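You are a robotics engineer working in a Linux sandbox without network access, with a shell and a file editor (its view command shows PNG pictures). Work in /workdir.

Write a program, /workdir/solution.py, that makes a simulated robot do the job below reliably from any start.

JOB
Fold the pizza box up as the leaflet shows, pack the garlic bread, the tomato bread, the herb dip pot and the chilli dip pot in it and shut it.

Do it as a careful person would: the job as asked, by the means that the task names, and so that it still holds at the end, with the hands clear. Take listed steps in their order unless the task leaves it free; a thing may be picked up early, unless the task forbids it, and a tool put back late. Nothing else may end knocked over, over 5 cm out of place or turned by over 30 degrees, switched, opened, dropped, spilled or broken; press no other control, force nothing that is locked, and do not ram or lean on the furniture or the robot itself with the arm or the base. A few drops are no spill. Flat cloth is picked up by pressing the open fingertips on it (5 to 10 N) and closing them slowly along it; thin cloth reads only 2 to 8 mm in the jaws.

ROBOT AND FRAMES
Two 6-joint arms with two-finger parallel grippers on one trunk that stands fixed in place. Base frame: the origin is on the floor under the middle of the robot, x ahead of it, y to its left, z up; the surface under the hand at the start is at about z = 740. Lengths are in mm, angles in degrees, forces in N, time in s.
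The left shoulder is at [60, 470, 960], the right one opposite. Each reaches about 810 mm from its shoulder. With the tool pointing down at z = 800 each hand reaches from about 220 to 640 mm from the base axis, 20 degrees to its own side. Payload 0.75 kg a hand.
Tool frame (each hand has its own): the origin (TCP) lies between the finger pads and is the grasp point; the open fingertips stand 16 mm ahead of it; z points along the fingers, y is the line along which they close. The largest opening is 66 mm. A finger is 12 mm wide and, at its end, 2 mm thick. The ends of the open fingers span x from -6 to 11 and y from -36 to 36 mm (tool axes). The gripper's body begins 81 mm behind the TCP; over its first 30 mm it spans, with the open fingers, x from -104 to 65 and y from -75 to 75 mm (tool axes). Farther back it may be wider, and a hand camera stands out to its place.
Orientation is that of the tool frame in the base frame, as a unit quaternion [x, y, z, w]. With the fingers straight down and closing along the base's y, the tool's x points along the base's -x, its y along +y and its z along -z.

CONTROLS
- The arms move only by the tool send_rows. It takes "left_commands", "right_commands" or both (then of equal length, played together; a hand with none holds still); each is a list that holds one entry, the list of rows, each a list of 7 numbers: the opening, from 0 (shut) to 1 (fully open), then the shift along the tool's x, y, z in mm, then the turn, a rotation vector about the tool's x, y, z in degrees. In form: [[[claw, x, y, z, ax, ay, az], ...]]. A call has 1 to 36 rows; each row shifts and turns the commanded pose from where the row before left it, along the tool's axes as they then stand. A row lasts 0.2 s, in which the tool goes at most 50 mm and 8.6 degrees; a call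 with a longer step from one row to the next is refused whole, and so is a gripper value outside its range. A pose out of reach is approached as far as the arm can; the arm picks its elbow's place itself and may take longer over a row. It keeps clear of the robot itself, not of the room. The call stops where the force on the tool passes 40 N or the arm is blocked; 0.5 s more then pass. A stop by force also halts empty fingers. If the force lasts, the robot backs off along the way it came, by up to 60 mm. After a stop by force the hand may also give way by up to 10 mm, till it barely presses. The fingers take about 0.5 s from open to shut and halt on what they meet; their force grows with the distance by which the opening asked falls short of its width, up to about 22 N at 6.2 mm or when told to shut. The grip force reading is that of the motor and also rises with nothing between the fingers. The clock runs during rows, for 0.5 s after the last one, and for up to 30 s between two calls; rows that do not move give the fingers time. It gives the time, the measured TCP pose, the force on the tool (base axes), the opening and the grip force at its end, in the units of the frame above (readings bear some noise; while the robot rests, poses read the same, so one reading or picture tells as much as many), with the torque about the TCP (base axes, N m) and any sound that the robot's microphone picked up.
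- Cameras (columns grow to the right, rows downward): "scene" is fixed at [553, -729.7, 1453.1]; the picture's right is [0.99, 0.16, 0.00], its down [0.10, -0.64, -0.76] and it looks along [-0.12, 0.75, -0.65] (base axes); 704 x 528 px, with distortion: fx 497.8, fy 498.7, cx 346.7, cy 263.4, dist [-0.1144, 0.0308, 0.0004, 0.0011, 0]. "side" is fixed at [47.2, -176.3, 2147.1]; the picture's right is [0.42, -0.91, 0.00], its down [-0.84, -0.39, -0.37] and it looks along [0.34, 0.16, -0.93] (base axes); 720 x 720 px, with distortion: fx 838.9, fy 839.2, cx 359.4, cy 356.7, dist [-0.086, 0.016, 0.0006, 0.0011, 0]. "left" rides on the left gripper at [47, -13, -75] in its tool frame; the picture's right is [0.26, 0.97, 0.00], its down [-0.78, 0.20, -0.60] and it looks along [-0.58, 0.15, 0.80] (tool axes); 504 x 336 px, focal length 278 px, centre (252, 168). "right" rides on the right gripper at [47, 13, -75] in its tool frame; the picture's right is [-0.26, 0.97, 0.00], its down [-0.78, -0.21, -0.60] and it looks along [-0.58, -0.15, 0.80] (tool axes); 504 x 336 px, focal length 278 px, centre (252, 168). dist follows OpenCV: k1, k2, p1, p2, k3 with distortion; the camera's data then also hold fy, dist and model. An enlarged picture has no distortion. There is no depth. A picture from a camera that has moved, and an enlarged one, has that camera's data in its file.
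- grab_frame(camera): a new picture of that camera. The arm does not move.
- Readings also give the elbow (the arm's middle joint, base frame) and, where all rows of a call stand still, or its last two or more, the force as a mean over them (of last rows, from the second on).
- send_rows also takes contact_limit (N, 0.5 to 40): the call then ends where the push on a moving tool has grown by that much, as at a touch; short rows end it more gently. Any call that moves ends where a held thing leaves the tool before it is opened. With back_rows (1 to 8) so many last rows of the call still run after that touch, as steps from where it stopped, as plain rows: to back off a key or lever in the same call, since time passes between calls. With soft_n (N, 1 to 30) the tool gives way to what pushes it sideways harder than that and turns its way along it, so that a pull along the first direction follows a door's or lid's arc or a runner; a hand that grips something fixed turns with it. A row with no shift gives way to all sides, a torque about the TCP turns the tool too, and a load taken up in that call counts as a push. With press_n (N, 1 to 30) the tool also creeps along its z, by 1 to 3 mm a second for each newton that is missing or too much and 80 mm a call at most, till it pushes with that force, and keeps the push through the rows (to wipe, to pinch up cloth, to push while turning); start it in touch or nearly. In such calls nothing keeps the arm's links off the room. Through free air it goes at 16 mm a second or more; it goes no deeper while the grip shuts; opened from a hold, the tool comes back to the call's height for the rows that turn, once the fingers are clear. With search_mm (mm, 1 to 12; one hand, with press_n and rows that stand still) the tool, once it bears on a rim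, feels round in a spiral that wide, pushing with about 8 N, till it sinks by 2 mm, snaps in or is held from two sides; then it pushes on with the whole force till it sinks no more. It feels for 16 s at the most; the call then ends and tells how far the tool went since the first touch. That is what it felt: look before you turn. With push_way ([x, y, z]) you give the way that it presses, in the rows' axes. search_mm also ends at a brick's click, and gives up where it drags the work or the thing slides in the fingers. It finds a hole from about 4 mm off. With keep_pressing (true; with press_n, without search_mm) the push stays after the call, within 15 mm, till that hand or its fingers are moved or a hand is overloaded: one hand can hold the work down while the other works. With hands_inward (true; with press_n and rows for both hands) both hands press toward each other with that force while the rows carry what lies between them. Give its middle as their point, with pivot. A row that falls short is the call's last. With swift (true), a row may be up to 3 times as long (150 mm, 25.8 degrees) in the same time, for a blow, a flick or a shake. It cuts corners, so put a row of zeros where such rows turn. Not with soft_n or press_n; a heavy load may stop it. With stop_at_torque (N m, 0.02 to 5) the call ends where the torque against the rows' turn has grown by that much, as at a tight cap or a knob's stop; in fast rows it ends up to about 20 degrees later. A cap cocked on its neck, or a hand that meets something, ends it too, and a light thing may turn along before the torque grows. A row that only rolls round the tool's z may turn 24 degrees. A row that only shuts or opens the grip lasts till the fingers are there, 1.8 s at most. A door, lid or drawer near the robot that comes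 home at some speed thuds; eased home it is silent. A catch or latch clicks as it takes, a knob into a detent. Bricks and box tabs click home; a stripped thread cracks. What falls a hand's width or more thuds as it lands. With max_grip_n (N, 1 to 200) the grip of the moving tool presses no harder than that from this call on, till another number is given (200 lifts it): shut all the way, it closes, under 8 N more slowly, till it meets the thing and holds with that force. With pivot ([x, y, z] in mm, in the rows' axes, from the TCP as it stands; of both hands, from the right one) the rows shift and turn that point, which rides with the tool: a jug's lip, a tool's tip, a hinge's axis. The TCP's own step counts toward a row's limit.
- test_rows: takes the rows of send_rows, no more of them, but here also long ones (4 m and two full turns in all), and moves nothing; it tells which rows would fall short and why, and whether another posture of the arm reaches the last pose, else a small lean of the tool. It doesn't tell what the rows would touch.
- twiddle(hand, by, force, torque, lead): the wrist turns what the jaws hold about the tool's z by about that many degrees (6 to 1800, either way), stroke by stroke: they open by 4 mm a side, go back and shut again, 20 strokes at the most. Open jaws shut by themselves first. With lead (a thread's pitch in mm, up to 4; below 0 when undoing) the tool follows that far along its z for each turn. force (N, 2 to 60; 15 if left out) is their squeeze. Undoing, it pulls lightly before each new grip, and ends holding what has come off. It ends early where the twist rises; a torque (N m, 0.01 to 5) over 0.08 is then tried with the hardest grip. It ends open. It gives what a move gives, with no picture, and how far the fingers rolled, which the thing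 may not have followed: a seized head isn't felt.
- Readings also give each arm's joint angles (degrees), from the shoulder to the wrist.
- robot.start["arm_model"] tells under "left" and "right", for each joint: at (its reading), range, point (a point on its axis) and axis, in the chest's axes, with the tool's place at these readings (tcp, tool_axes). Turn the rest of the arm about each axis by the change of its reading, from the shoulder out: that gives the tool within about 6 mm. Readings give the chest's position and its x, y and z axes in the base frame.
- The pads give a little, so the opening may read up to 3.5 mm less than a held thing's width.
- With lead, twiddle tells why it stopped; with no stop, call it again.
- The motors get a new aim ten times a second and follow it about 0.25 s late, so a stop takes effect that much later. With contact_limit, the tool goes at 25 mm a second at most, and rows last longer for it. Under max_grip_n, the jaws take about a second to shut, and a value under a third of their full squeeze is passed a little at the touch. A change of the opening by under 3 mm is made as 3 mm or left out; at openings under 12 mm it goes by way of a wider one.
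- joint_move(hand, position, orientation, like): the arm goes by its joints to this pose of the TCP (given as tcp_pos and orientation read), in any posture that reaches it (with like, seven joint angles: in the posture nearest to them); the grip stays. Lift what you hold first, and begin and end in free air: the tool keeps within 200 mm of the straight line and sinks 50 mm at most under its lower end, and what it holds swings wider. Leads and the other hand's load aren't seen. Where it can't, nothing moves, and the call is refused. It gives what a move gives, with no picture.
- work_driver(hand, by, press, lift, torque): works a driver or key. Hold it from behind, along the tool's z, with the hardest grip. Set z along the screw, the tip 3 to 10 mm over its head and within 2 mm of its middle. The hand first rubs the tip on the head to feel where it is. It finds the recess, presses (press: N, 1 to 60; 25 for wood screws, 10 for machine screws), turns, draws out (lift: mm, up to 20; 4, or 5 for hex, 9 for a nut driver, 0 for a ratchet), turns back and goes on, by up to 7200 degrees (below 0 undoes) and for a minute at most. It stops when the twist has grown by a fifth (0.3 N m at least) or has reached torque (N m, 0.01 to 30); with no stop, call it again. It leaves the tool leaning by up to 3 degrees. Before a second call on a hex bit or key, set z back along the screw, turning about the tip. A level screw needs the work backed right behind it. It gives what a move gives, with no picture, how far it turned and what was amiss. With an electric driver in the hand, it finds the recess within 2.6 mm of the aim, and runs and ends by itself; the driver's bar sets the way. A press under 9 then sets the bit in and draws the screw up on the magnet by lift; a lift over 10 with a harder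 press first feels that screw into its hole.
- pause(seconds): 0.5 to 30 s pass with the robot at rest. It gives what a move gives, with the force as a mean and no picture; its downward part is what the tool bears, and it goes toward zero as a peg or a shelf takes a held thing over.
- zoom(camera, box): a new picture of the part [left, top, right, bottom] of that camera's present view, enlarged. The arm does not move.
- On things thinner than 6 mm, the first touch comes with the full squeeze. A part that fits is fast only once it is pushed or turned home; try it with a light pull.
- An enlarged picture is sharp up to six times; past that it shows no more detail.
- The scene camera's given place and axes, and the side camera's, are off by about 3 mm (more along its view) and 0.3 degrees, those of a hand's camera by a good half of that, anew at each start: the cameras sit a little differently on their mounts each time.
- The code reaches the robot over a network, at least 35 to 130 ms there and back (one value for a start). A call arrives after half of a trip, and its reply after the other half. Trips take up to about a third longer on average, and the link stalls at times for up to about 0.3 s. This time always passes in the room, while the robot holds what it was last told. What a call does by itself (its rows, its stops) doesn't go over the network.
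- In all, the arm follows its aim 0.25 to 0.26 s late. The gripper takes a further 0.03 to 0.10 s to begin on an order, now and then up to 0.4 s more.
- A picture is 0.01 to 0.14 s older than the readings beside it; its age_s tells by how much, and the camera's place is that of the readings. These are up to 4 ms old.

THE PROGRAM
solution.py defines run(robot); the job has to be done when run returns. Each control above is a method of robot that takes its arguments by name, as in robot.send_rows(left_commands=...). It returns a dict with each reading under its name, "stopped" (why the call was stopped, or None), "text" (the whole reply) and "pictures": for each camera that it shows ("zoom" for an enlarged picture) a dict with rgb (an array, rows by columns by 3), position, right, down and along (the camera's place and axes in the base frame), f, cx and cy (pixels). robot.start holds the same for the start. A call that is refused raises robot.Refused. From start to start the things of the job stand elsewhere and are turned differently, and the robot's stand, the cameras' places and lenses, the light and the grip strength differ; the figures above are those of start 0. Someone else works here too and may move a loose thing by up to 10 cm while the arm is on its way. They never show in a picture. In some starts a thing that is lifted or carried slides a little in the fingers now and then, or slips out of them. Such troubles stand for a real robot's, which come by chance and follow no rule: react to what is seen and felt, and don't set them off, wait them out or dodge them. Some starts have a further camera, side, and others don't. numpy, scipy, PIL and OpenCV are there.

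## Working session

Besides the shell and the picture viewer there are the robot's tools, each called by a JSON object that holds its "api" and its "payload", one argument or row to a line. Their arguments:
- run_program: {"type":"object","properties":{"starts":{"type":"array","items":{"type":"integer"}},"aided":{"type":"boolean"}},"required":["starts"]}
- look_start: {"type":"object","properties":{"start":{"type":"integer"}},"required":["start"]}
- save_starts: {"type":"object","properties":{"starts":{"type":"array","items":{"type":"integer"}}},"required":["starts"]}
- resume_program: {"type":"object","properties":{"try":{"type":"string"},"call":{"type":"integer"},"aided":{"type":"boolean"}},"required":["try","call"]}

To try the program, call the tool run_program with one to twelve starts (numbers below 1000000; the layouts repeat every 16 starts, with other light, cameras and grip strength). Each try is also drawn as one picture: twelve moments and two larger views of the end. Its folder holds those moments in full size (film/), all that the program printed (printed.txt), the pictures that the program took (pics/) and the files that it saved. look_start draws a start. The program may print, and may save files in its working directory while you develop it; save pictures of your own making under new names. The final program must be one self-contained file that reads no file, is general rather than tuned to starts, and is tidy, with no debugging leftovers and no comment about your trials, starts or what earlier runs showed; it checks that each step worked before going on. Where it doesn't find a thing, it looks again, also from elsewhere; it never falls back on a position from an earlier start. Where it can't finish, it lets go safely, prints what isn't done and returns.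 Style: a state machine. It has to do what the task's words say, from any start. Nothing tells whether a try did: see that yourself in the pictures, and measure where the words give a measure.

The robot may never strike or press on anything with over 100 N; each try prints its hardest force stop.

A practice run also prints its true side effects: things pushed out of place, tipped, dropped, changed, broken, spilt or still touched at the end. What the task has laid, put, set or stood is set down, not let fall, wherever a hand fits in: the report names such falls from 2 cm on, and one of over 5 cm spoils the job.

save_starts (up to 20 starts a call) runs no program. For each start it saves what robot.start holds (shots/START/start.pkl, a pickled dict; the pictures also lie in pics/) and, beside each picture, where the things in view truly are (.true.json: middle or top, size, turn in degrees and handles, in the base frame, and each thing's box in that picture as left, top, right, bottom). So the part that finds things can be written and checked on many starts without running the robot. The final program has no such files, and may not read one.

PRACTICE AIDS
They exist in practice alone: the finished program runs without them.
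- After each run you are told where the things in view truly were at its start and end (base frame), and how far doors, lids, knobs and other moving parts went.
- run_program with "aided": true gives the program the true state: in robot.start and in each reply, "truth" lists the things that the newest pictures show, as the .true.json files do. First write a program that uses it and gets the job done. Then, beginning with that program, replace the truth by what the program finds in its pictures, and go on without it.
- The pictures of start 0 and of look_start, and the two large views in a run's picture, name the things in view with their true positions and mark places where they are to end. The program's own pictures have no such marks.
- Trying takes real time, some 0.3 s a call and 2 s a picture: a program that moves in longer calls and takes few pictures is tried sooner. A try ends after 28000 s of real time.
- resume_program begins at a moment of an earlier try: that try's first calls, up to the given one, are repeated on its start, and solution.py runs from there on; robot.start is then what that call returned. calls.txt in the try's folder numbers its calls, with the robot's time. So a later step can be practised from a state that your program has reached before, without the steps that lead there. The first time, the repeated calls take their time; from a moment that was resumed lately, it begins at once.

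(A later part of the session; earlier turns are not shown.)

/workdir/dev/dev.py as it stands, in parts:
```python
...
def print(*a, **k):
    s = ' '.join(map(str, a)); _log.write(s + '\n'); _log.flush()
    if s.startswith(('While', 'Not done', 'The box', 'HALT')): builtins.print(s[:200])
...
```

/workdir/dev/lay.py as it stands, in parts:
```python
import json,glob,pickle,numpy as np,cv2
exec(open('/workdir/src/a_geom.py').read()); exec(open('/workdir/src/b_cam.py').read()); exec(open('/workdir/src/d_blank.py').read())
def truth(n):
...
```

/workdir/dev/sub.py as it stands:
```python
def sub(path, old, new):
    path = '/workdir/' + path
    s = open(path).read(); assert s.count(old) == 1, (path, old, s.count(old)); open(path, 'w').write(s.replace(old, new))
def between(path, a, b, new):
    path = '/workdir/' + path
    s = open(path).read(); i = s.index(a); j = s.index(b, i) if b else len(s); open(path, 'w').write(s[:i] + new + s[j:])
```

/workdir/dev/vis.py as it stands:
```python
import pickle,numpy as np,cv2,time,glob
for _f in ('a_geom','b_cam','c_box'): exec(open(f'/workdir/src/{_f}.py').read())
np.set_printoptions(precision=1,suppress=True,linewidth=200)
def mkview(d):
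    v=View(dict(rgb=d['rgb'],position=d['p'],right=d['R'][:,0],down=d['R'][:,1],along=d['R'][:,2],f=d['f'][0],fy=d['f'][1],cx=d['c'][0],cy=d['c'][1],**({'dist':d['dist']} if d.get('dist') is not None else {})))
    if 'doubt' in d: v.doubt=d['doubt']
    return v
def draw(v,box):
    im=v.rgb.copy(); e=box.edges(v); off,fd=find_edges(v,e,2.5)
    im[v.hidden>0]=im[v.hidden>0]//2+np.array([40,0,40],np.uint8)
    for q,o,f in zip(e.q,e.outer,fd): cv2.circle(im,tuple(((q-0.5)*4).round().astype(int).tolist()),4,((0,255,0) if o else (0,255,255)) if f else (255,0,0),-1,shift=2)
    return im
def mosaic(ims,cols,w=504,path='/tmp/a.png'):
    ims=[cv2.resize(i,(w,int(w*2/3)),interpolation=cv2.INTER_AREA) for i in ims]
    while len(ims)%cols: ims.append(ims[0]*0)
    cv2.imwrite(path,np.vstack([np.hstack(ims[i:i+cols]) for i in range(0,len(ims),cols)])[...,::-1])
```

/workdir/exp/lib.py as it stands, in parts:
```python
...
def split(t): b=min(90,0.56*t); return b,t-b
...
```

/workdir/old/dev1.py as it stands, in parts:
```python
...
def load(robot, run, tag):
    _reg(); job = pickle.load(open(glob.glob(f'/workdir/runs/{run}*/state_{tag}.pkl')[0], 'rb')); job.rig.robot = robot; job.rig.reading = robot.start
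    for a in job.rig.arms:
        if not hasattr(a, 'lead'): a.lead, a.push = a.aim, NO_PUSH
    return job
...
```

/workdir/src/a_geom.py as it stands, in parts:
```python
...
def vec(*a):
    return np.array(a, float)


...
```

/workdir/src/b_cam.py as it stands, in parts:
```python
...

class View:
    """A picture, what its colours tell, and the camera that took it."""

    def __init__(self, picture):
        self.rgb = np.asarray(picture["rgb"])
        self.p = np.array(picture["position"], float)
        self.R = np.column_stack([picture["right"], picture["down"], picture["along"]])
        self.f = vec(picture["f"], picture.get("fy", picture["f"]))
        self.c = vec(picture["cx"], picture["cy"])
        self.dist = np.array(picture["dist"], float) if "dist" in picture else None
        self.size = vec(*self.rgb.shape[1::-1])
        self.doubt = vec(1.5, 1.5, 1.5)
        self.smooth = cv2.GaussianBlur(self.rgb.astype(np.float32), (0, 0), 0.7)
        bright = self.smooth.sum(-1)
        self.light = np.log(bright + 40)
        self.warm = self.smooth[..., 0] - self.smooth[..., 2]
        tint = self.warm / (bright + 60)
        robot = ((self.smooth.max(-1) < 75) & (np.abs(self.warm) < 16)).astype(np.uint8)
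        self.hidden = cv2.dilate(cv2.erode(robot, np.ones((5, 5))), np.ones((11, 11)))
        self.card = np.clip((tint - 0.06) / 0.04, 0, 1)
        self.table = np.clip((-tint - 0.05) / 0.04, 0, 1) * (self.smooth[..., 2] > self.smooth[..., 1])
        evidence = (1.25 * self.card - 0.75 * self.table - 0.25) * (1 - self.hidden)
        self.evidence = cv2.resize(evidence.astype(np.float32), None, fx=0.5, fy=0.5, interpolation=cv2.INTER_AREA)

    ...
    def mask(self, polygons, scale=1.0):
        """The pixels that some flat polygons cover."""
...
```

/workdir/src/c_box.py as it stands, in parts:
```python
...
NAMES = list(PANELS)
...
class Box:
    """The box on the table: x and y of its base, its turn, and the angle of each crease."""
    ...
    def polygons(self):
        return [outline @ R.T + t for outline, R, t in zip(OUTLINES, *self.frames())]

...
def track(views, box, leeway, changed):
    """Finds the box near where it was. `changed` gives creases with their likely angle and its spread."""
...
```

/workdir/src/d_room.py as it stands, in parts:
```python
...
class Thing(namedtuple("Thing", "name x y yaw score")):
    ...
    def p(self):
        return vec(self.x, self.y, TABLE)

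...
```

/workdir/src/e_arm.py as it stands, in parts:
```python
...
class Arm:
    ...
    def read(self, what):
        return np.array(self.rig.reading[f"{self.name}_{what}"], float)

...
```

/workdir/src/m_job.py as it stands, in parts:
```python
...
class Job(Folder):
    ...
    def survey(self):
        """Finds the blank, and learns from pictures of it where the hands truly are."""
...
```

View /tmp/a.png

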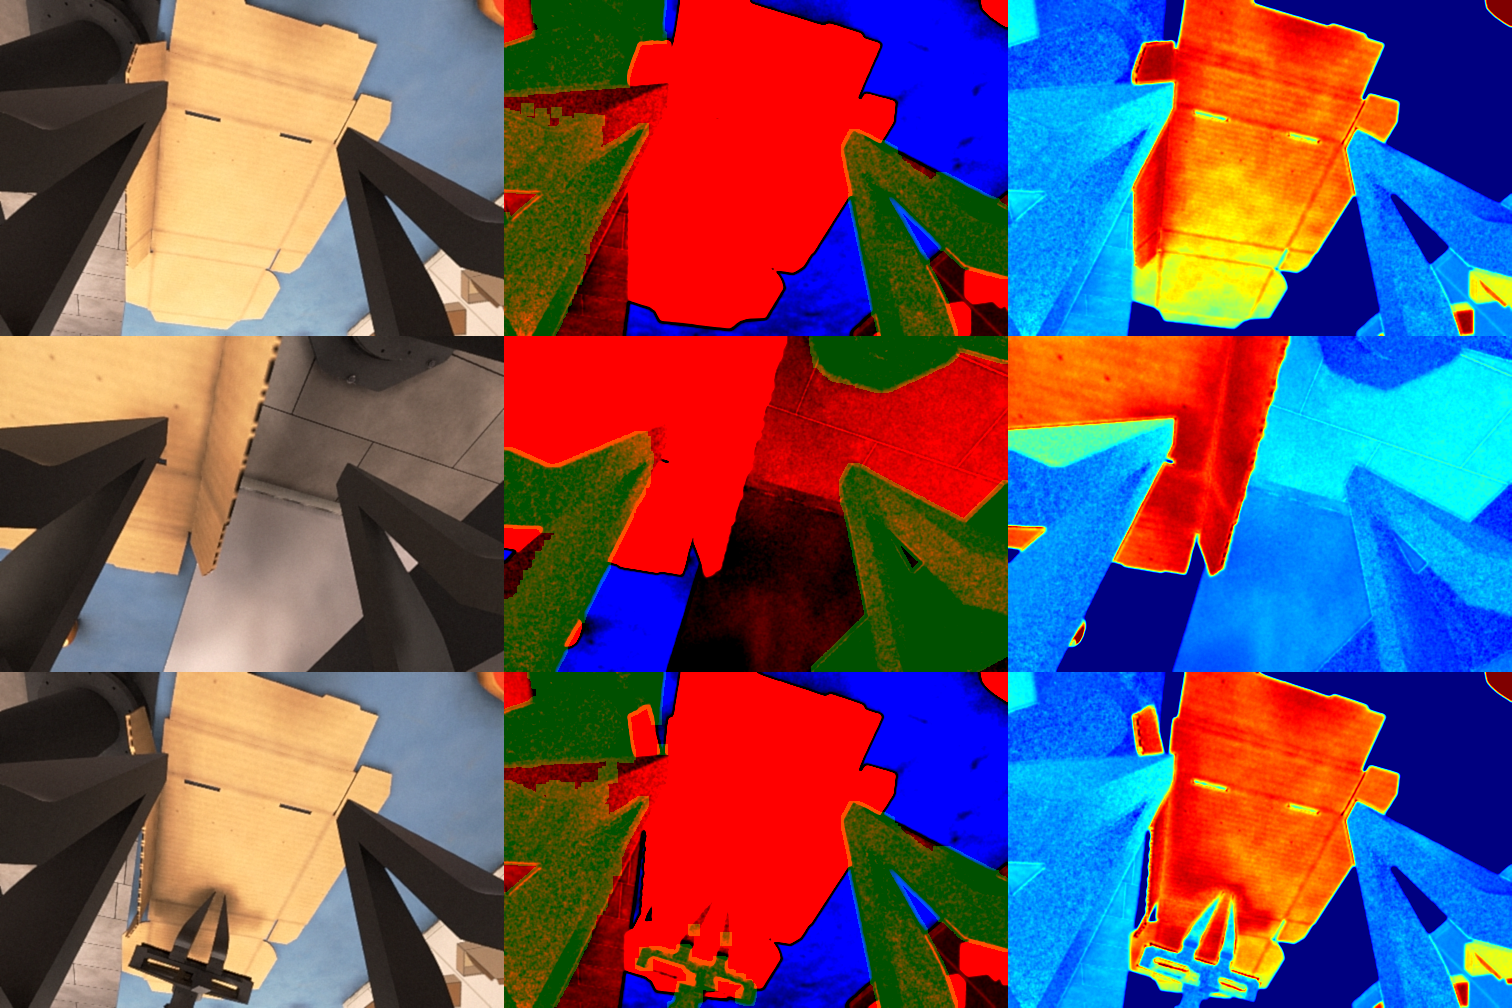

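```bash
cd /workdir && sed -n 1,110p src/e_arm.py && ls shots | tr '\n' ' ' && ls runs/128_start197/pics | head -20; ls runs/128_start197/pics | wc -l
```

```text
# ---------------------------------------------------------------------- arms

OPEN = 66.0
TIP = vec(3, 0, 14)
NO_PUSH = np.zeros(3)
# A station: place, axes, opening, push, the longest step and the fewest rows on the way there,
# and how much more room than usual the hand is to leave the box.
At = namedtuple("At", "p R gap push step rows berth", defaults=(None, None, None, None, None, 1, 0))
FINGER_EDGES = np.array([
    [(7.2, -33.5, 18.53), (-3.77, -33.5, 19.04), Y], [(8.81, 33.5, 14.93), (-1.34, 33.5, 14.91), -Y],
    [(-3.94, -33.6, 16.75), (-9.79, -35, -5.29), Y], [(-1.85, 33.6, 13.43), (-8.19, 35, -6.59), -Y],
    [(5.89, -35.5, 21.54), (11.73, -42, -1.56), X], [(9.28, 34, 13.21), (16.03, 38, -11.88), X]])
# The hand as balls (place from the fingertips, radius): first the shut fingers, then the body.
HAND_BALLS = np.array([(0, s * y, z, r) for s in (1, -1) for y, z, r in ((2, -4, 5), (4, -20, 9), (7, -42, 15), (9, -68, 22))]
                      + [(2, -55, -104, 24), (2, 0, -104, 25), (2, 55, -104, 24), (47, 0, -100, 27),
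                         (-50, 0, -135, 27), (-97, 0, -135, 29), (0, 0, -150, 35), (0, 0, -205, 40)], float)
FINGERS = 8
RADII = np.r_[HAND_BALLS[:, 3], [36] * 5]


class Arm:
    """One arm. Its poses are those of the point midway between the fingertips, as they truly stand."""

    def __init__(self, rig, name):
        self.rig, self.name = rig, name
        self.side = 1 if name == "left" else -1
        self.shoulder = vec(*rig.reading["chest position"]) + rig.reading["arm_model"][name]["point"][1]
        self.error = np.zeros(len(ERROR_SPREAD))
        self.mount = np.zeros(3)
        self.aim = self.lead = self.joints()
        self.sent = self.read_pose()
        self.heading, self.trim = np.zeros(6), np.zeros(6)
        self.gap, self.push = OPEN, NO_PUSH

    def read(self, what):
        return np.array(self.rig.reading[f"{self.name}_{what}"], float)

    def width(self):
        return float(self.read("gripper_width"))

    def read_pose(self):
        return self.read("tcp_pos"), Rotation.from_quat(self.read("orientation")).as_matrix()

    def joints(self):
        rough = np.radians(np.delete(self.read("joint angles"), 2)) * MIRROR[self.name]
        fine = inverse(self.shoulder, *self.read_pose(), rough)
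        return fine if fine is not None and np.abs(fine - rough).max() < 0.02 else rough

    def pose_at(self, q):
        p, R = forward(self.shoulder, q, self.error)
        return p + R @ TIP, R

    def pose(self):
        return self.pose_at(self.joints())

    def aimed(self):
        return self.pose_at(self.aim)

    def balls(self, q, gap, as_read=False):
        """The middles of the balls that stand for hand and forearm."""
        elbow, wrist, tcp, R, _ = links(self.shoulder, q, NO_ERROR if as_read else self.error)
        hand = HAND_BALLS[:, :3] + TIP
        hand[:FINGERS, 1] += np.sign(hand[:FINGERS, 1]) * gap / 2
        return np.r_[tcp + hand @ R.T, wrist + np.outer([0.2, 0.4, 0.6, 0.8, 1], elbow - wrist)]

    def off_the_trunk(self, q, gap):
        """The robot keeps an arm clear of its trunk by the readings, not by where the arm truly is."""
        balls = self.balls(q, gap, as_read=True)
        return (np.maximum(balls[:, 0] - 180, balls[:, 2] - 835) - RADII).min()

    def solve(self, p, R, like=None, rounds=3):
        """The joint readings at which the fingertips stand at a pose, or None if there are none."""
        offsets = np.radians(self.error[:6])
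        q = vec(0, 0, 0, 0, 1, 0) if like is None else like
        tcp, flange = p - R @ TIP, R @ from_rotvec(self.error[18:]).T
        for i in range(rounds):
            tcp = tcp + p - self.pose_at(q)[0] if i else tcp
            q = inverse(self.shoulder, tcp, flange, q + offsets)
            if q is None:
                return None
            q = q - offsets
        return q if np.all(q > LOW + 0.03) and np.all(q < HIGH - 0.03) else None

    def command_for(self, q, push=NO_PUSH):
        """The pose to ask for so that the joints come to q in spite of weight and friction."""
        give = give_way(self.shoulder, q, push)
        lead = q + give
        self.heading = np.where(np.abs(lead - self.lead) > 2e-4, np.sign(lead - self.lead), self.heading)
        self.heading[1:3] = np.where(np.abs(give) > 0.003, np.sign(give), self.heading)[1:3]
        self.aim, self.lead, self.push = q, lead, push
        sag, friction = sag_and_friction(self.shoulder, q)
        return forward(self.shoulder, lead - sag + friction * self.heading + self.trim)

    def rows_to(self, q, gap, push):
        p, R = self.command_for(q, push)
        p0, R0 = self.sent
        w = rotvec(R0.T @ R)
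        n = int(max(np.linalg.norm(p - p0) / 49, np.linalg.norm(w) / 8.5)) + 1
        self.sent, self.gap = (p, R), gap
        return [[float(np.clip(gap / OPEN, 0, 1)), *((R0 @ from_rotvec(w * i / n)).T @ (p - p0) / n).tolist(),
                 *(w / n).tolist()] for i in range(n)]

    def line(self, way, step=25, start=None):
        """Joint readings, openings and pushes along straight lines through a list of stations."""
        (q, gap, push), path = start or (self.aim, self.gap, self.push), []
        p0, R0 = self.pose_at(q)
        for station in way:
            p, R, end_gap, end_push = (old if new is None else new for old, new in zip((p0, R0, gap, push), station))
            w = rotvec(R0.T @ R)
            n = int(max(np.linalg.norm(p - p0) / (station.step or step), np.linalg.norm(w) / 6,
0 1 10 1000 101 11 118 12 123456 13 135 14 15 16 2 2001 3 30003 33 4 400005 5 50 555557 6 67 7 777783 8 84 9 999999 000_left.json
000_left.png
000_right.json
000_right.png
000_scene.json
000_scene.png
000_side.json
000_side.png
005_scene.json
005_scene.png
007_left.json
007_left.png
011_right.json
011_right.png
016_left.json
016_left.png
018_left.json
018_left.png
021_left.json
021_left.png
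256
```

```bash
cd /workdir && sed -n 110,290p src/e_arm.py && cat dev/dev.py
```

```text
            n = int(max(np.linalg.norm(p - p0) / (station.step or step), np.linalg.norm(w) / 6,
                        np.linalg.norm(end_push - push) / 8, station.rows - 1)) + 1
            for t in np.arange(1, n + 1) / n:
                q = self.solve(p0 + t * (p - p0), R0 @ from_rotvec(t * w), q)
                if q is None:
                    raise Trouble(f"the {self.name} arm cannot reach {np.round(p)}")
                path.append((q, gap + t * (end_gap - gap), push + t * (end_push - push)))
            p0, R0, gap, push = p, R, end_gap, end_push
        return path

    def sweep(self, start, q, gap, pace=1.0):
        """The same along a straight line in the joints."""
        poses = [self.pose_at(start + t * (q - start)) for t in np.linspace(0, 1, 9)]
        length = sum(max(np.linalg.norm(b[0] - a[0]) / 36, np.linalg.norm(rotvec(a[1].T @ b[1])) / 7)
                     for a, b in zip(poses, poses[1:]))
        n = int(length / pace) + 2
        return [(start + t * (q - start), gap, NO_PUSH) for t in np.arange(1, n + 1) / n]

    def move(self, *way, step=25, **options):
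        self.rig.play({self: self.line(way, step)}, **options)

    def grip(self, gap, rows=1, **options):
        self.rig.play({self: [(self.aim, gap, self.push)] * rows}, **options)

    def leave(self, gap=None, up=60, **options):
        """Stops pushing, sets the opening and goes straight up."""
        self.move(At(gap=gap, push=NO_PUSH, rows=3), At(self.aimed()[0] + up * Z), **options)

    def settle(self, within=0.8):
        """Takes out what is left between the aim and the readings. The hand must be free."""
        for _ in range(3):
            miss = self.aim - self.joints()
            if np.linalg.norm(self.pose()[0] - self.aimed()[0]) < within:
                break
            matters = np.abs(miss) > np.radians([0.04, 0.04, 0.06, 0.12, 0.12, 0.5])
            self.heading = np.where(matters, np.sign(miss), self.heading)
            self.trim = np.clip(self.trim + 0.8 * miss * matters, -0.012, 0.012)
            self.grip(self.gap)

    def is_astray(self):
        """Whether a free hand stands somewhere else than it was sent."""
        (p, R), (aim, aimed_axes) = self.pose(), self.aimed()
        return np.linalg.norm(p - aim) > 15 or np.linalg.norm(rotvec(R @ aimed_axes.T)) > 3.5

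    def resync(self):
        """After a stop the commanded pose is not known: sets it anew where the hand stands."""
        self.aim = self.lead = self.joints()
        self.heading, self.trim = np.zeros(6), np.zeros(6)
        self.sent = p, R = self.command_for(self.aim)
        try:
            self.rig.call("joint_move", hand=self.name, position=p.tolist(),
                          orientation=Rotation.from_matrix(R).as_quat().tolist(),
                          like=np.insert(np.degrees(self.aim * MIRROR[self.name]), 2, 0).tolist())
        except self.rig.robot.Refused:
            self.sent = self.read_pose()

    def shot(self):
        """A picture from the hand's camera, with the camera's place in the tool's frame, and the joints."""
        view = View(self.rig.call("grab_frame", camera=self.name)["pictures"][self.name])
        p, R = self.read_pose()
        view.doubt = vec(0.4, 0.4, 1.2)
        return view.placed(R.T @ (view.p - p), R.T @ view.R), self.joints()

    def in_room(self, view, q):
        p, R = forward(self.shoulder, q, self.error)
        return view.placed(p + R @ (view.p + self.mount), R @ view.R)

    def view(self):
        return self.in_room(*self.shot())

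    def find_mount(self, views):
        """Measures where the camera sits from the outline of the open fingers in its pictures."""
        mirror = vec(1, self.side, 1)
        t = np.linspace(0.12, 0.88, 10)[:, None]
        P = np.concatenate([a + t * (b - a) for a, b, _ in FINGER_EDGES]) * mirror
        along = np.repeat([unit(b - a) for a, b, _ in FINGER_EDGES], len(t), 0) * mirror
        out = np.repeat(FINGER_EDGES[:, 2], len(t), 0) * mirror
        bright = np.percentile([v.rgb.max(-1) for v in views], 70, axis=0).astype(np.float32)
        dark = -cv2.GaussianBlur(bright, (0, 0), 0.7)
        view = views[0].placed(np.mean([v.p for v in views], 0), views[0].R)
        x = np.zeros(3)
        for reach in (18, 10, 5, 3):
            q, n = view.placed(view.p + x, view.R).normals(P, along, out)
            offset, found = steepest(*falls(dark, np.zeros(dark.shape), q, n, reach), 15)
            hits = q + offset[:, None] * n
            for _ in range(4):
                r, J = jacobian(lambda x: ((view.placed(view.p + x, view.R).project(P) - hits) * n).sum(1), x)
                w = found / (1 + (4 * r / reach)**2)
                x = x - np.linalg.solve(J.T @ (J * w[:, None]) + 0.05 * np.eye(3), J.T @ (w * r))
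        self.mount = x

    def calibrate(self, shots, blank):
        """Fits the arm's build errors to pictures of the flat blank. Returns how many pictures agree."""
        self.find_mount([view for view, _ in shots])
        for reaches, spread in (((45, 32, 22, 14, 8, 5, 3), (12, 5)), ((20, 12, 6, 3), (8, 2.5)), ((6, 3, 3), (6, 1.5))):
            sightings = []
            for view, q in shots:
                tcp, R = forward(self.shoulder, q, self.error)
                x, information, count = fit_camera(self.in_room(view, q), blank, tcp, reaches, spread)
                if count > 28:
                    doubt = np.linalg.inv(information + 1e-4 * np.eye(6)) + np.diag(np.repeat([0.35, 0.1], 3)**2)
                    weight = np.linalg.cholesky(np.linalg.inv(doubt)).T
                    sightings.append((q, tcp + x[:3], from_rotvec(x[3:]) @ R, weight))
            if not sightings:
                return 0

            def misfit(e):
                poses = [forward(self.shoulder, q, e) for q, *_ in sightings]
                return np.concatenate([weight @ np.r_[p - tcp, rotvec(R @ seen.T)]
                                       for (p, R), (_, tcp, seen, weight) in zip(poses, sightings)] + [e / ERROR_SPREAD])

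            fit = least_squares(misfit, self.error, loss="soft_l1", max_nfev=25)
            self.error = fit.x
        misses = np.linalg.norm(fit.fun[:6 * len(sightings)].reshape(-1, 6), axis=1)
        DEBUG(self.name, "calib", misses, self.error, self.mount)
        return int((misses < 5).sum())


def fit_camera(view, box, about, reaches, spread):
    """Shifts and turns a camera about a point till the box's outline fits its picture.

    Returns the correction, its information matrix and how many edge points fit."""
    x, prior = np.zeros(6), np.diag(1 / np.repeat(spread, 3)**2)
    for reach in reaches:
        seen = view.moved(x, about)
        edges = box.edges(seen)
        offset, found = find_edges(seen, edges, reach)
        found &= edges.outer
        P, n, hits = edges.P[found], edges.n[found], (edges.q + offset[:, None] * edges.n)[found]
        for _ in range(4):
            r, J = jacobian(lambda x: ((view.moved(x, about).project(P) - hits) * n).sum(1), x)
            w = 1 / (1 + (6 * r / reach)**2)**2 / (0.17 * reach)**2
            information = J.T @ (J * w[:, None])
            x = x - np.linalg.solve(information + prior, J.T @ (w * r) + prior @ x)
    return x, information, int((np.abs(r) < 0.8).sum())


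class Rig:
    """The robot: its newest readings and its two arms."""

    def __init__(self, robot):
        self.robot, self.reading = robot, robot.start
        self.clicks = 0
        self.left, self.right = self.arms = [Arm(self, name) for name in HANDS]

    def call(self, control, **arguments):
        reply = getattr(self.robot, control)(**arguments)
        if "left_tcp_pos" in reply:
            self.reading = reply
        lines = reply["text"].split("\n")
        self.clicks += sum(line.count("click") for line in lines if line.startswith("heard"))
        cut_short = reply.get("stopped") or "".join(line for line in lines if "out of reach" in line)
        if cut_short and control != "joint_move":
            for arm in self.arms:
                arm.gap = arm.gap if arm.gap == 0 else arm.width()
                arm.resync()
            raise Stopped(cut_short)
        return reply

    def wait(self, seconds):
        self.call("pause", seconds=seconds)

    def play(self, paths, **options):
        """Plays joint paths of one arm or both."""
        rows = {arm: [] for arm in paths}
        for i in range(max(map(len, paths.values()))):
            parts = {arm: arm.rows_to(*path[min(i, len(path) - 1)]) for arm, path in paths.items()}
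            for arm, part in parts.items():
                rows[arm] += part + [[part[-1][0]] + [0.0] * 6] * (max(map(len, parts.values())) - len(part))
        for i in range(0, max(map(len, rows.values())), 36):
            self.call("send_rows", **{f"{arm.name}_commands": [r[i:i + 36]] for arm, r in rows.items()}, **options)



# development helpers, appended after the src modules
import pickle, os, time, glob, sys, types, traceback
np.set_printoptions(precision=1, suppress=True, linewidth=200)
DEV = dict(stop=None, resume=None, max_trouble=3, until=None)
class _Halt(BaseException): pass
import builtins
_log = open('log.txt', 'w')
def print(*a, **k):
    s = ' '.join(map(str, a)); _log.write(s + '\n'); _log.flush()
    if s.startswith(('While', 'Not done', 'The box', 'HALT')): builtins.print(s[:200])
def DEBUG(*a):
    if a: print(*a)
_call = Rig.call
_seen = Counter()
def _logged(self, control, **kw):
    self.n = n = getattr(self, 'n', 0) + 1
    try: r = _call(self, control, **kw)
    except Stopped as e:
        print('  STOP', n, control, str(e)[:250].replace('(the readings are from after the stop); the commanded pose is now the measured one', '')); raise
    except self.robot.Refused as e:
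        self.n -= 1; print('  REFUSED', n, control, str(e)[:150]); raise
    if r.get('pictures') and 'truth' in r: self.tr = {t['name']: t for t in r['truth']}
    if r.get('stopped'): print('  STOP', self.n, r['stopped'][:150])
    for l in r['text'].split('\n'):
        if l.strip() and not l.startswith(('left_', 'right_', 'time_s', 'chest', 'stops so far', 'left joints', 'right joints')) and control not in ('grab_frame', 'zoom'):
            key = ''.join(c for c in l if not c.isdigit())[:25]
            _seen[key] += 1
            if _seen[key] < 6 or 'heard' in l: print('  >>', self.n, l[:220])
    return r
Rig.call = _logged
SHORT = {'base': 'tip', 'near wall': 'nW', 'far wall': 'fW', 'near front ear': 'nFE', 'far front ear': 'fFE', 'near back ear': 'nBE', 'far back ear': 'fBE', 'front wall': 'FW', 'wall top': 'WT', 'inner wall': 'IW', 'back wall': 'BW', 'lid': 'lid', 'near wing': 'nWg', 'far wing': 'fWg', 'flap': 'flap'}
def _true(rig):
    T = getattr(rig, 'tr', {}); out = {}
    for name in NAMES:
        k = 'pizza box ' + name.replace('near wall', 'right side').replace('far wall', 'left side').replace('near', 'right').replace('far', 'left').replace('wing', 'lid wing').replace('flap', 'lid flap')
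        if k in T and 'now' in T[k]: out[name] = T[k]['now']
    b = T.get('pizza box')
    if b: out['base'] = b['tilt']; out['pose'] = vec(*b['centre'][:2], b['yaw'] % 360 - 180)
    return out
def _plain(v): return dict(rgb=v.rgb, p=v.p, R=v.R, f=v.f, c=v.c, dist=v.dist, doubt=v.doubt)
_view = Arm.view
def _keep(self):
    self.last = _view(self); return self.last
Arm.view = _keep
def DEBUG_LOOK(job, arm, seen, leeway, views=None):
    T = _true(job.rig); b = seen.box; n = job.rig.n
    pickle.dump(dict(views=[_plain(v) for v in views or [arm.last]], before=job.box.state, leeway=leeway, unsure=job.unsure, after=b.state, true=T), open(f'look_{n:04d}.pkl', 'wb'))
    show = [k for k in NAMES if k in job.unsure or (k in T and abs(T[k] - b[k]) > (12 if 'ear' in k else 5) and not (job.locked and k in ('wall top', 'inner wall')))]
    print(f"  look {n} {arm.name[0] if arm else '*'} {seen.share:.2f}/{seen.count}", b.state[:3], 'err', (b.state[:3] - T['pose']) if 'pose' in T else '',
          ' '.join(f"{SHORT[k]} {b[k]:.0f}" + (f"/{T[k]:.0f}" if k in T else '') for k in show))
_w = []
def DEBUG_W(arm, end=False):
    _w.append(round(arm.width(), 1))
    if end: print('   w', *_w); _w.clear()
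def DEBUG_MISS(job, arm): print('   miss', (arm.pose()[0] - arm.aimed()[0]) @ job.box.B, 'F', arm.read('contact_force') @ job.box.B)
def snap(job, P, half=170, cam='side'):
    rig = job.rig; v = View(DEV['pics0'][cam]); q = v.project(np.array(P, float)); w, h = v.size
    r = half * v.f[0] / np.linalg.norm(P - v.p)
    return rig.call('zoom', camera=cam, box=[int(max(0, q[0] - r * w / h)), int(max(0, q[1] - r)), int(min(w, q[0] + r * w / h)), int(min(h, q[1] + r))])
def DEBUG_SNAP(job, tag):
    if not hasattr(job.rig, 'tr'): return
    T = {}
    for cam in ('side', 'scene'): snap(job, job.box.P(0, -50, 80), 190, cam); T.update(_true(job.rig))
    print('  snap', job.rig.n, tag, T.get('pose'), ' '.join(f"{SHORT[k]} {T[k]:.0f}" for k in NAMES if k in T and 'ear' not in k))
def tell(job, tag, arm=None, at=(0, 60, 30), half=150, cams=('side',)):
    T = {}
    for cam in cams: snap(job, job.box.P(*at), half, cam); T.update(_true(job.rig))
    s = f"{job.rig.n} {tag} {T.get('pose')} " + ' '.join(f"{SHORT[k]} {T[k]:.0f}" for k in NAMES if k in T and abs(T[k]) > 0.6)
    if arm: s += f" | p{(arm.pose()[0] - job.box.origin) @ job.box.B} d{(arm.pose()[0] - arm.aimed()[0]) @ job.box.B} w{arm.width()} F{(arm.read('contact_force') @ job.box.B).round()}"
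    print(s)
def DEBUG_TELL(job, *a, **k):
    if hasattr(job.rig, 'tr'): tell(job, *a, **k)
def DEBUG_SURVEY(job, seen): print('survey', job.box.state[:3], seen.share, seen.count, _true(job.rig).get('pose'))
def DEBUG_ROOM(job, found):
    print('edge', job.room.edge, *[f"{t.name[:4]} {t.x:.0f},{t.y:.0f},{t.yaw:.0f} s{t.score:.2f};" for t in found])
    pickle.dump(([_plain(v) for v in job.views], job.box.state), open('survey.pkl', 'wb'))
    h = (job.room.distance < 0).sum(2); cv2.imwrite('room.png', cv2.resize(cv2.applyColorMap((h * 6).astype(np.uint8), cv2.COLORMAP_JET)[::-1, ::-1], None, fx=4, fy=4, interpolation=0))
def DEBUG_THING(job, t):
    T = getattr(job.rig, 'tr', {}).get(t.name)
    pickle.dump(dict(views=[_plain(a.last) for a in job.rig.arms if getattr(a, "last", None)], box=job.box.state, seen=tuple(t), true=T), open(f'thing_{job.rig.n:04d}.pkl', 'wb'))
    print(f"  thing {job.rig.n} {t.name[:4]} {t.x:.0f},{t.y:.0f},{t.yaw:.0f} s{t.score:.2f}", T and (T['centre'], T['yaw'], T['tilt']))
def _reg():
    m = types.ModuleType('devmod'); sys.modules['devmod'] = m
    for k, v in list(globals().items()):
        if isinstance(v, type) and v.__module__ in (__name__, 'devmod', 'builtins') and k in ('Job', 'Folder', 'Worker', 'Rig', 'Arm', 'View', 'Box', 'Room', 'Thing'): v.__module__ = 'devmod'; setattr(m, k, v)
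def DEBUG_START(job):
    DEV['t0'] = time.time(); DEV['troubles'] = 0
    if DEV['resume']:
        _reg(); robot = DEV['robot']
        if isinstance(DEV['resume'], list):
            def far(c):
                r = pickle.load(open(glob.glob(f'/workdir/runs/{c[0]}/state_{c[1]}.pkl')[0], 'rb'))[0].rig.reading
                return abs(r['time_s'] - robot.start['time_s']) + sum(np.abs(np.subtract(r[k], robot.start[k])).sum() for k in ('left_tcp_pos', 'right_tcp_pos'))
            DEV['resume'] = min(DEV['resume'], key=far)
        run, n = DEV['resume']; print('resume', run, n)
        old, state, DEV['pics0'] = pickle.load(open(glob.glob(f'/workdir/runs/{run}/state_{n}.pkl')[0], 'rb'))
        job.just_found = False; job.__dict__.update(old.__dict__); job.rig.robot, job.rig.reading = robot, robot.start
        r = Room(); job.room.x, job.room.y, job.room.z = r.x, r.y, r.z
        if 'exp' in DEV: DEV['exp'](job); raise _Halt
        return state
    DEV['pics0'] = {k: v for k, v in job.rig.robot.start['pictures'].items() if k in ('side', 'scene')}
    return 'survey'
def DEBUG_STATE(job, state):
    rig = job.rig; n = getattr(rig, 'n', 0)
    if n and state != 'find_things':
        _reg(); robot, rig.robot = rig.robot, None
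        keep = [a.__dict__.pop('last', None) for a in rig.arms]; big = {k: job.room.__dict__.pop(k) for k in 'xyz'}
        job.room.distance = job.room.distance.astype(np.float32); sc = job.scene; job.scene = sc.placed(sc.p, sc.R)
        for k in ('rgb', 'smooth', 'light', 'warm', 'hidden', 'card', 'table', 'evidence'): job.scene.__dict__.pop(k, None)
        pickle.dump((job, state, DEV['pics0']), open(f'state_{n}.pkl', 'wb')); rig.robot = robot; job.room.__dict__.update(big)
        for a, k in zip(rig.arms, keep): a.last = k
    print(f"== {state} @{n} t={rig.reading['time_s']:.0f} real={time.time() - DEV['t0']:.0f}", flush=True)
    if state == DEV['until']:
        if 'then' in DEV: DEV['then'](job)
        raise _Halt
def DEBUG_TROUBLE(job):
    print('   at', ' < '.join(f.name for f in traceback.extract_tb(sys.exc_info()[2])[:0:-1]))
    try: DEBUG_SNAP(job, 'trouble')
    except Exception as e: print(e)
    DEV['troubles'] += 1
    if DEV['troubles'] > DEV['max_trouble']: raise _Halt
_run = run
def run(robot):
    DEV['robot'] = robot
    if DEV.get('auto') and robot.start['time_s'] < 1: DEV['resume'] = None
    if DEV['resume']: Job.__init__ = lambda self, robot: None
    try: _run(robot)
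    except _Halt: print('HALT')
    except Exception: print(traceback.format_exc()); raise
```

```bash
cd /workdir && cat > dev/cast.py <<'EOF'
import sys; exec(open('/workdir/dev/vis.py').read())
from PIL import Image
import json,os
seen=set()
def stats(rgb):
    s=cv2.GaussianBlur(rgb.astype(np.float32),(0,0),1.5); b=s.sum(-1); t=(s[...,0]-s[...,2])/(b+60)
    lr=np.log((s[...,0]+1)/(s[...,2]+1)); lg=np.log((s[...,1]+1)/np.sqrt((s[...,0]+1)*(s[...,2]+1)))
    dark=cv2.erode(((s.max(-1)<80)&(s.min(-1)>12)&(np.abs(lr)<0.6)).astype(np.uint8),np.ones((9,9)))>0
    tab=(t<-0.05)&(s[...,2]>s[...,1])&(s.max(-1)<250)&(s.max(-1)>80); card=(t>0.11)&(s.max(-1)>110)
    f=lambda m,a:np.median(a[m]) if m.sum()>300 else np.nan
    return f(dark,lr),f(tab,lr),f(card&(s.max(-1)<250),lr),f(tab,t),f(card,t),np.percentile(t[card],10) if card.sum()>300 else np.nan, f(dark,lg),f(tab,lg)
rows=[]
for d in sorted(glob.glob('/workdir/runs/1[0-9][0-9]_start*'))+sorted(glob.glob('/workdir/shots/*')):
    st=d.split('start')[-1].split('/')[-1]
    if st in seen or not os.path.exists(d+'/pics/000_left.png'): continue
    if 'runs' in d and not os.path.exists(d+'/survey.pkl'): continue
    seen.add(st)
    for cam in ('left','right','scene'):
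        r=stats(np.array(Image.open(f'{d}/pics/000_{cam}.png').convert('RGB'))); rows.append((st,cam,r))
np.set_printoptions(precision=2)
for cam in ('left','right','scene'):
    R=np.array([r for s,c,r in rows if c==cam]); S=[s for s,c,r in rows if c==cam]
    print(cam,len(R),'dark tab card | t_tab t_card t10 | g_dark g_tab'); print(' mean',np.nanmean(R,0),'\n std ',np.nanstd(R,0),'\n min ',np.nanmin(R,0),'\n max ',np.nanmax(R,0))
    o=np.argsort(R[:,1])
    for i in list(o[:3])+list(o[-5:]): print('  ',S[i],R[i])
    ok=~np.isnan(R[:,:3]).any(1); print(' corr',np.corrcoef(R[ok][:,:3].T)[0], 'std tab-dark',np.nanstd(R[:,1]-R[:,0]),'card-tab',np.nanstd(R[:,2]-R[:,1]))
EOF
python3 dev/cast.py; ls shots/0 shots/0/pics 2>/dev/null | head
```

```text
left 68 dark tab card | t_tab t_card t10 | g_dark g_tab
 mean [ 0.09 -0.44  0.59 -0.12  0.17  0.14 -0.02  0.01] 
 std  [0.09 0.07 0.06 0.02 0.02 0.01 0.02 0.01] 
 min  [-0.21 -0.68  0.4  -0.18  0.11  0.11 -0.05 -0.03] 
 max  [ 0.29 -0.28  0.74 -0.08  0.21  0.17  0.02  0.04]
   7 [-0.21 -0.68  0.4  -0.18  0.11  0.11  0.    0.03]
   190 [-0.02 -0.61  0.49 -0.16  0.14  0.13 -0.04 -0.03]
   184 [-0.08 -0.61  0.48 -0.16  0.14  0.13 -0.01  0.01]
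   84 [ 0.15 -0.36  0.68 -0.1   0.19  0.16  0.02  0.04]
   123456 [ 0.18 -0.35  0.62 -0.1   0.17  0.13 -0.01  0.02]
   13 [ 0.24 -0.35  0.64 -0.1   0.18  0.14 -0.03 -0.01]
   197 [ 0.29 -0.3   0.58 -0.09  0.18  0.15 -0.04 -0.01]
   50 [ 0.21 -0.28  0.74 -0.08  0.21  0.16 -0.04 -0.01]
 corr [1.   0.9  0.68] std tab-dark 0.03960652 card-tab 0.041709866
right 68 dark tab card | t_tab t_card t10 | g_dark g_tab
 mean [ 0.08 -0.47  0.61 -0.13  0.17  0.15 -0.01  0.01] 
 std  [0.08 0.06 0.08 0.02 0.02 0.02 0.01 0.01] 
 min  [-0.12 -0.63  0.48 -0.18  0.13  0.12 -0.06 -0.03] 
 max  [ 0.26 -0.32  0.91 -0.09  0.23  0.19  0.02  0.04]
   184 [-0.1  -0.63  0.48 -0.18  0.14  0.12 -0.    0.01]
   190 [ 0.02 -0.59  0.52 -0.17  0.15  0.14 -0.04 -0.03]
   118 [-0.12 -0.59  0.91 -0.17  0.23  0.12  0.    0.03]
   84 [ 0.18 -0.36  0.69 -0.1   0.19  0.17  0.02  0.04]
   30003 [ 0.19 -0.36  0.61 -0.1   0.17  0.15 -0.04 -0.  ]
   178 [ 0.06 -0.35  0.72 -0.1   0.2   0.17 -0.01  0.02]
   13 [ 0.26 -0.33  0.65 -0.1   0.16  0.12 -0.05 -0.01]
   50 [ 0.21 -0.32  0.73 -0.09  0.21  0.18 -0.02  0.01]
 corr [1.   0.84 0.27] std tab-dark 0.043795362 card-tab 0.07549585
scene 68 dark tab card | t_tab t_card t10 | g_dark g_tab
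 mean [ 0.06 -0.44  0.6  -0.12  0.17  0.13 -0.02  0.01] 
 std  [0.08 0.06 0.05 0.02 0.01 0.01 0.02 0.02] 
 min  [-0.07 -0.58  0.5  -0.16  0.14  0.12 -0.06 -0.03] 
 max  [ 0.25 -0.28  0.76 -0.08  0.22  0.16  0.01  0.04]
   184 [-0.07 -0.58  0.5  -0.16  0.14  0.12 -0.03 -0.  ]
   2 [-0.06 -0.57  0.54 -0.16  0.16  0.13 -0.04 -0.02]
   67 [-0.06 -0.55  0.53 -0.15  0.15  0.12  0.    0.03]
   123456 [ 0.18 -0.35  0.69 -0.1   0.18  0.12 -0.02  0.02]
   999999 [ 0.22 -0.33  0.74 -0.09  0.21  0.16 -0.03  0.  ]
   183 [ 0.18 -0.31  0.66 -0.09  0.18  0.13 -0.06 -0.02]
   84 [ 0.22 -0.29  0.67 -0.08  0.17  0.13  0.01  0.04]
   163 [ 0.25 -0.28  0.76 -0.08  0.22  0.13 -0.04 -0.  ]
 corr [1.   0.89 0.76] std tab-dark 0.03479479 card-tab 0.034090538
shots/0:
pics
start.pkl

shots/0/pics:
000_left.json
000_left.png
000_left.true.json
000_right.json
000_right.png
```

```bash
cd /workdir && cat > dev/cast2.py <<'EOF'
import sys; exec(open('/workdir/dev/vis.py').read())
from PIL import Image
def cast(rgb):
    s=cv2.GaussianBlur(rgb.astype(np.float32),(0,0),1.5)+1; lr=np.log(s[...,0]/s[...,2])
    m=(lr<-0.15)&(s[...,2]>s[...,1])&(s[...,2]>80)&(s[...,2]<250)
    return np.median(lr[m]) if m.sum()>2000 else np.nan, m.sum()
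np.set_printoptions(precision=2)
for d in ['128_start197','128_start186','128_start195','114_start184','114_start190','114_start178','110_start163','128_start198']:
    for cam in ('left','right','scene'):
        fs=sorted(glob.glob(f'/workdir/runs/{d}/pics/*_{cam}.png')); r=np.array([cast(np.array(Image.open(f).convert('RGB'))) for f in fs[:60]])
        print(d,cam,len(fs),'start %.2f (%d px)'%tuple(r[0]),'all: median %.2f sd %.2f min %.2f max %.2f nan %d'%(np.nanmedian(r[:,0]),np.nanstd(r[:,0]),np.nanmin(r[:,0]),np.nanmax(r[:,0]),np.isnan(r[:,0]).sum()))
print(min(cast(np.array(Image.open(f).convert('RGB')))[1] for f in glob.glob('/workdir/shots/*/pics/000_left.png')+glob.glob('/workdir/shots/*/pics/000_right.png')+glob.glob('/workdir/runs/1[12]*/pics/000_left.png')+glob.glob('/workdir/runs/1[12]*/pics/000_right.png')))
EOF
python3 dev/cast2.py 2>&1 | tail -30
```

```text
128_start197 left 82 start -0.30 (42527 px) all: median -0.31 sd 0.01 min -0.33 max -0.29 nan 0
128_start197 right 28 start -0.46 (40033 px) all: median -0.46 sd 0.00 min -0.47 max -0.46 nan 0
128_start197 scene 17 start -0.38 (67300 px) all: median -0.39 sd 0.00 min -0.39 max -0.38 nan 0
128_start186 left 74 start -0.41 (40691 px) all: median -0.43 sd 0.01 min -0.44 max -0.38 nan 0
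128_start186 right 54 start -0.51 (38222 px) all: median -0.51 sd 0.01 min -0.53 max -0.49 nan 0
128_start186 scene 4 start -0.45 (62417 px) all: median -0.45 sd 0.00 min -0.45 max -0.45 nan 0
128_start195 left 80 start -0.41 (39979 px) all: median -0.43 sd 0.01 min -0.45 max -0.41 nan 0
128_start195 right 62 start -0.52 (60844 px) all: median -0.51 sd 0.01 min -0.53 max -0.46 nan 0
128_start195 scene 2 start -0.49 (76675 px) all: median -0.48 sd 0.00 min -0.49 max -0.48 nan 0
114_start184 left 94 start -0.60 (41856 px) all: median -0.63 sd 0.01 min -0.64 max -0.59 nan 1
114_start184 right 54 start -0.63 (55400 px) all: median -0.62 sd 0.01 min -0.63 max -0.57 nan 0
114_start184 scene 5 start -0.58 (55709 px) all: median -0.58 sd 0.00 min -0.58 max -0.58 nan 0
114_start190 left 76 start -0.61 (40276 px) all: median -0.62 sd 0.01 min -0.65 max -0.57 nan 0
114_start190 right 49 start -0.59 (52752 px) all: median -0.58 sd 0.01 min -0.60 max -0.53 nan 0
114_start190 scene 4 start -0.54 (67528 px) all: median -0.54 sd 0.00 min -0.54 max -0.54 nan 0
114_start178 left 88 start -0.47 (37817 px) all: median -0.47 sd 0.01 min -0.49 max -0.45 nan 0
114_start178 right 68 start -0.35 (45793 px) all: median -0.35 sd 0.01 min -0.37 max -0.32 nan 0
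114_start178 scene 3 start -0.41 (46726 px) all: median -0.41 sd 0.00 min -0.41 max -0.40 nan 0
110_start163 left 82 start -0.37 (39890 px) all: median -0.37 sd 0.01 min -0.39 max -0.34 nan 0
110_start163 right 50 start -0.43 (53210 px) all: median -0.43 sd 0.01 min -0.45 max -0.39 nan 0
110_start163 scene 2 start -0.28 (54525 px) all: median -0.27 sd 0.00 min -0.28 max -0.27 nan 0
128_start198 left 78 start -0.42 (49424 px) all: median -0.41 sd 0.02 min -0.43 max -0.33 nan 0
128_start198 right 51 start -0.46 (62287 px) all: median -0.46 sd 0.01 min -0.49 max -0.44 nan 0
128_start198 scene 2 start -0.53 (68723 px) all: median -0.53 sd 0.00 min -0.53 max -0.53 nan 0
28602
```

```bash
cd /workdir && cat > dev/cast3.py <<'EOF'
import sys; exec(open('/workdir/dev/vis.py').read())
def gains(s):
    chroma=np.log((s[::3,::3,::2]+1)/(s[::3,::3,1:2]+1)); b=s[::3,::3,2]
    blue=(chroma[...,1]-chroma[...,0]>0.15)&(chroma[...,1]>0)&(b>80)&(b<250)
    if blue.sum()<200: return np.ones(3)
    return np.exp(np.insert(vec(-0.235,0.215)-np.median(chroma[blue],0),1,0))
np.set_printoptions(precision=3)
for run in ['128_start197','114_start178','110_start163','114_start184','114_start190','128_start186','128_start193','128_start194']:
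    tot=np.zeros((4,2)); n=0; G=[]
    for f in sorted(glob.glob(f'/workdir/runs/{run}/look_*.pkl'))[::2]:
        d=pickle.load(open(f,'rb'))
        for v in d['views']:
            v=mkview(v); box=Box(d['after']); m=v.mask(box.polygons()); inside=cv2.erode(m,np.ones((15,15)))>0; outside=cv2.dilate(m,np.ones((31,31)))==0
            g=gains(v.smooth); G.append(g)
            for k,s in enumerate([v.smooth, v.smooth*g, np.minimum(v.smooth*g/g.min(),255), np.where(v.smooth>250,np.maximum(v.smooth,v.smooth*g),v.smooth*g)]):
                t=(s[...,0]-s[...,2])/(s.sum(-1)+60); card=np.clip((t-0.06)/0.04,0,1)
                br=inside&(v.smooth[...,0]>150)&(v.warm>15)
                tot[k]+=[(1-card)[br].sum()/max(br.sum(),1), card[outside&(t<0.115)&(v.hidden==0)].sum()/outside.size]
            n+=1
    print(run,np.median(G,0),'lost card / false card:',*(tot/n))
EOF
python3 dev/cast3.py 2>&1 | tail
```

```text
128_start197 [0.93  1.    1.052] lost card / false card: [0.003 0.023] [0.01  0.006] [0.009 0.006] [0.008 0.006]
114_start178 [1.022 1.    1.009] lost card / false card: [0.002 0.005] [0.002 0.003] [0.002 0.003] [0.002 0.003]
110_start163 [0.96  1.    1.035] lost card / false card: [0.003 0.005] [0.008 0.002] [0.008 0.002] [0.006 0.002]
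114_start184 [1.093 1.    0.917] lost card / false card: [0.009 0.001] [0.    0.001] [0.002 0.001] [0.    0.001]
114_start190 [1.044 1.    0.884] lost card / false card: [0.001 0.001] [0.    0.003] [0.    0.003] [0.    0.003]
128_start186 [0.986 1.    0.995] lost card / false card: [0.014 0.003] [0.015 0.004] [0.015 0.004] [0.015 0.004]
128_start193 [0.981 1.    0.979] lost card / false card: [0.004 0.007] [0.004 0.002] [0.004 0.002] [0.004 0.002]
128_start194 [1.018 1.    1.022] lost card / false card: [0.002 0.004] [0.002 0.004] [0.003 0.004] [0.002 0.004]
```

```bash
cd /workdir && rm -rf backup/src_128r && cp -r src backup/src_128r && python3 dev/regress.py '110_*' > /tmp/before.txt; python3 - <<'EOF'
exec(open('dev/sub.py').read())
sub('src/b_cam.py','''class View:
    """A picture, what''','''# The logarithms of the blue table's red and blue over its green.
TABLE_CHROMA = vec(-0.235, 0.215)


def without_cast(rgb):
    """Undoes a camera's colour cast, as the table shows it."""
    some = rgb[::3, ::3].reshape(-1, 3) + 1
    chroma = np.log(some[:, ::2] / some[:, 1:2])
    blue = (chroma[:, 1] > np.maximum(chroma[:, 0] + 0.15, 0)) & (some[:, 2] > 80) & (some[:, 2] < 250)
    if blue.sum() < 200:
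        return rgb
    return rgb * np.exp(np.insert(TABLE_CHROMA - np.median(chroma[blue], 0), 1, 0)).astype(np.float32)


class View:
    """A picture, what''')
sub('src/b_cam.py','self.smooth = cv2.GaussianBlur(self.rgb.astype(np.float32), (0, 0), 0.7)','self.smooth = without_cast(cv2.GaussianBlur(self.rgb.astype(np.float32), (0, 0), 0.7))')
EOF
python3 dev/regress.py '110_*' > /tmp/after.txt; cat /tmp/before.txt /tmp/after.txt
cat > dev/retrack.py <<'EOF'
"""retrack.py pattern...: tracks saved looks again, and lists those that now differ"""
import sys, os; exec(open('/workdir/dev/vis.py').read())
from multiprocessing import Pool
cv2.setNumThreads(1)
def one(f):
    d = pickle.load(open(f, 'rb')); s = track([mkview(v) for v in d['views']], Box(d['before']), d['leeway'], d['unsure'])
    diff = s.box.state - d['after']; names = ['x', 'y', 'yaw'] + NAMES
    return f.split('/')[-2][-3:] + ':' + f[-7:-4], s.share, s.count, [(names[i], round(d['after'][i]), round(s.box.state[i])) for i in np.flatnonzero(np.abs(diff) > [2.5, 2.5, 1.5] + [7] * len(NAMES))]
if __name__ == '__main__':
    files = sorted(f for p in sys.argv[1:] for f in glob.glob(f'/workdir/runs/{p}/look_*.pkl'))
    with Pool(2) as p: res = p.map(one, files, 4)
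    print(len(res), 'looks; mean share', np.mean([r[1] for r in res]), 'low', [(r[0], round(r[1], 2), int(r[2])) for r in res if r[1] < 0.6 and r[2] / max(r[1], 0.01) >= 15])
    for r in res:
        if r[3]: print(r[0], round(r[1], 2), r[2], r[3])
EOF
python3 dev/retrack.py '128_start197' | head -12 | cut -c1-600
```

```text
301 looks 398 angles; >4: 36 >8: 6 >15: 2 low share 0
163:479 back wall 15/1; 165:269 near front ear 88/-43; 165:269 near wall 56/84; 168:091 near wall 32/23; 170:413 front wall 81/89; 171:496 near wing 26/34
301 looks 398 angles; >4: 36 >8: 7 >15: 3 low share 0
163:479 back wall 15/1; 165:269 near front ear 88/-43; 165:269 near wall 56/84; 167:189 far wall 47/19; 167:849 lid 85/93; 168:091 near wall 33/23; 171:375 front wall 78/89
69 looks; mean share 0.7380295633304415 low [('197:135', np.float64(0.18), 6), ('197:147', np.float64(0.2), 7), ('197:161', np.float64(0.5), 17), ('197:179', np.float64(0.5), 18), ('197:191', np.float64(0.48), 15), ('197:203', np.float64(0.47), 15), ('197:216', np.float64(0.47), 16), ('197:228', np.float64(0.45), 15), ('197:245', np.float64(0.47), 15), ('197:275', np.float64(0.48), 16), ('197:287', np.float64(0.41), 14), ('197:361', np.float64(0.19), 7), ('197:373', np.float64(0.18), 6), ('197:388', np.float64(0.55), 18), ('197:418', np.float64(0.18), 6), ('197:430', np.float64(0.21), 7), ('19
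197:097 0.96 184 [('near wall', 37, 67)]
197:121 0.98 195 [('near wall', 44, 89), ('near front ear', -28, -18), ('near back ear', -11, -19)]
197:131 0.97 193 [('near wall', 37, 91), ('near front ear', -15, -22), ('near back ear', -10, -23)]
197:135 0.18 6 [('x', 425, 431)]
197:147 0.2 7 [('x', 425, 430)]
197:156 0.92 198 [('near wall', 46, 90)]
197:187 0.93 180 [('near wall', 29, 91)]
197:214 0.94 177 [('near wall', 41, 77)]
197:240 0.95 182 [('near wall', 51, 77)]
197:271 0.92 171 [('near wall', 34, 91), ('near front ear', -12, -24)]
197:299 0.95 184 [('near wall', 47, 77)]
```

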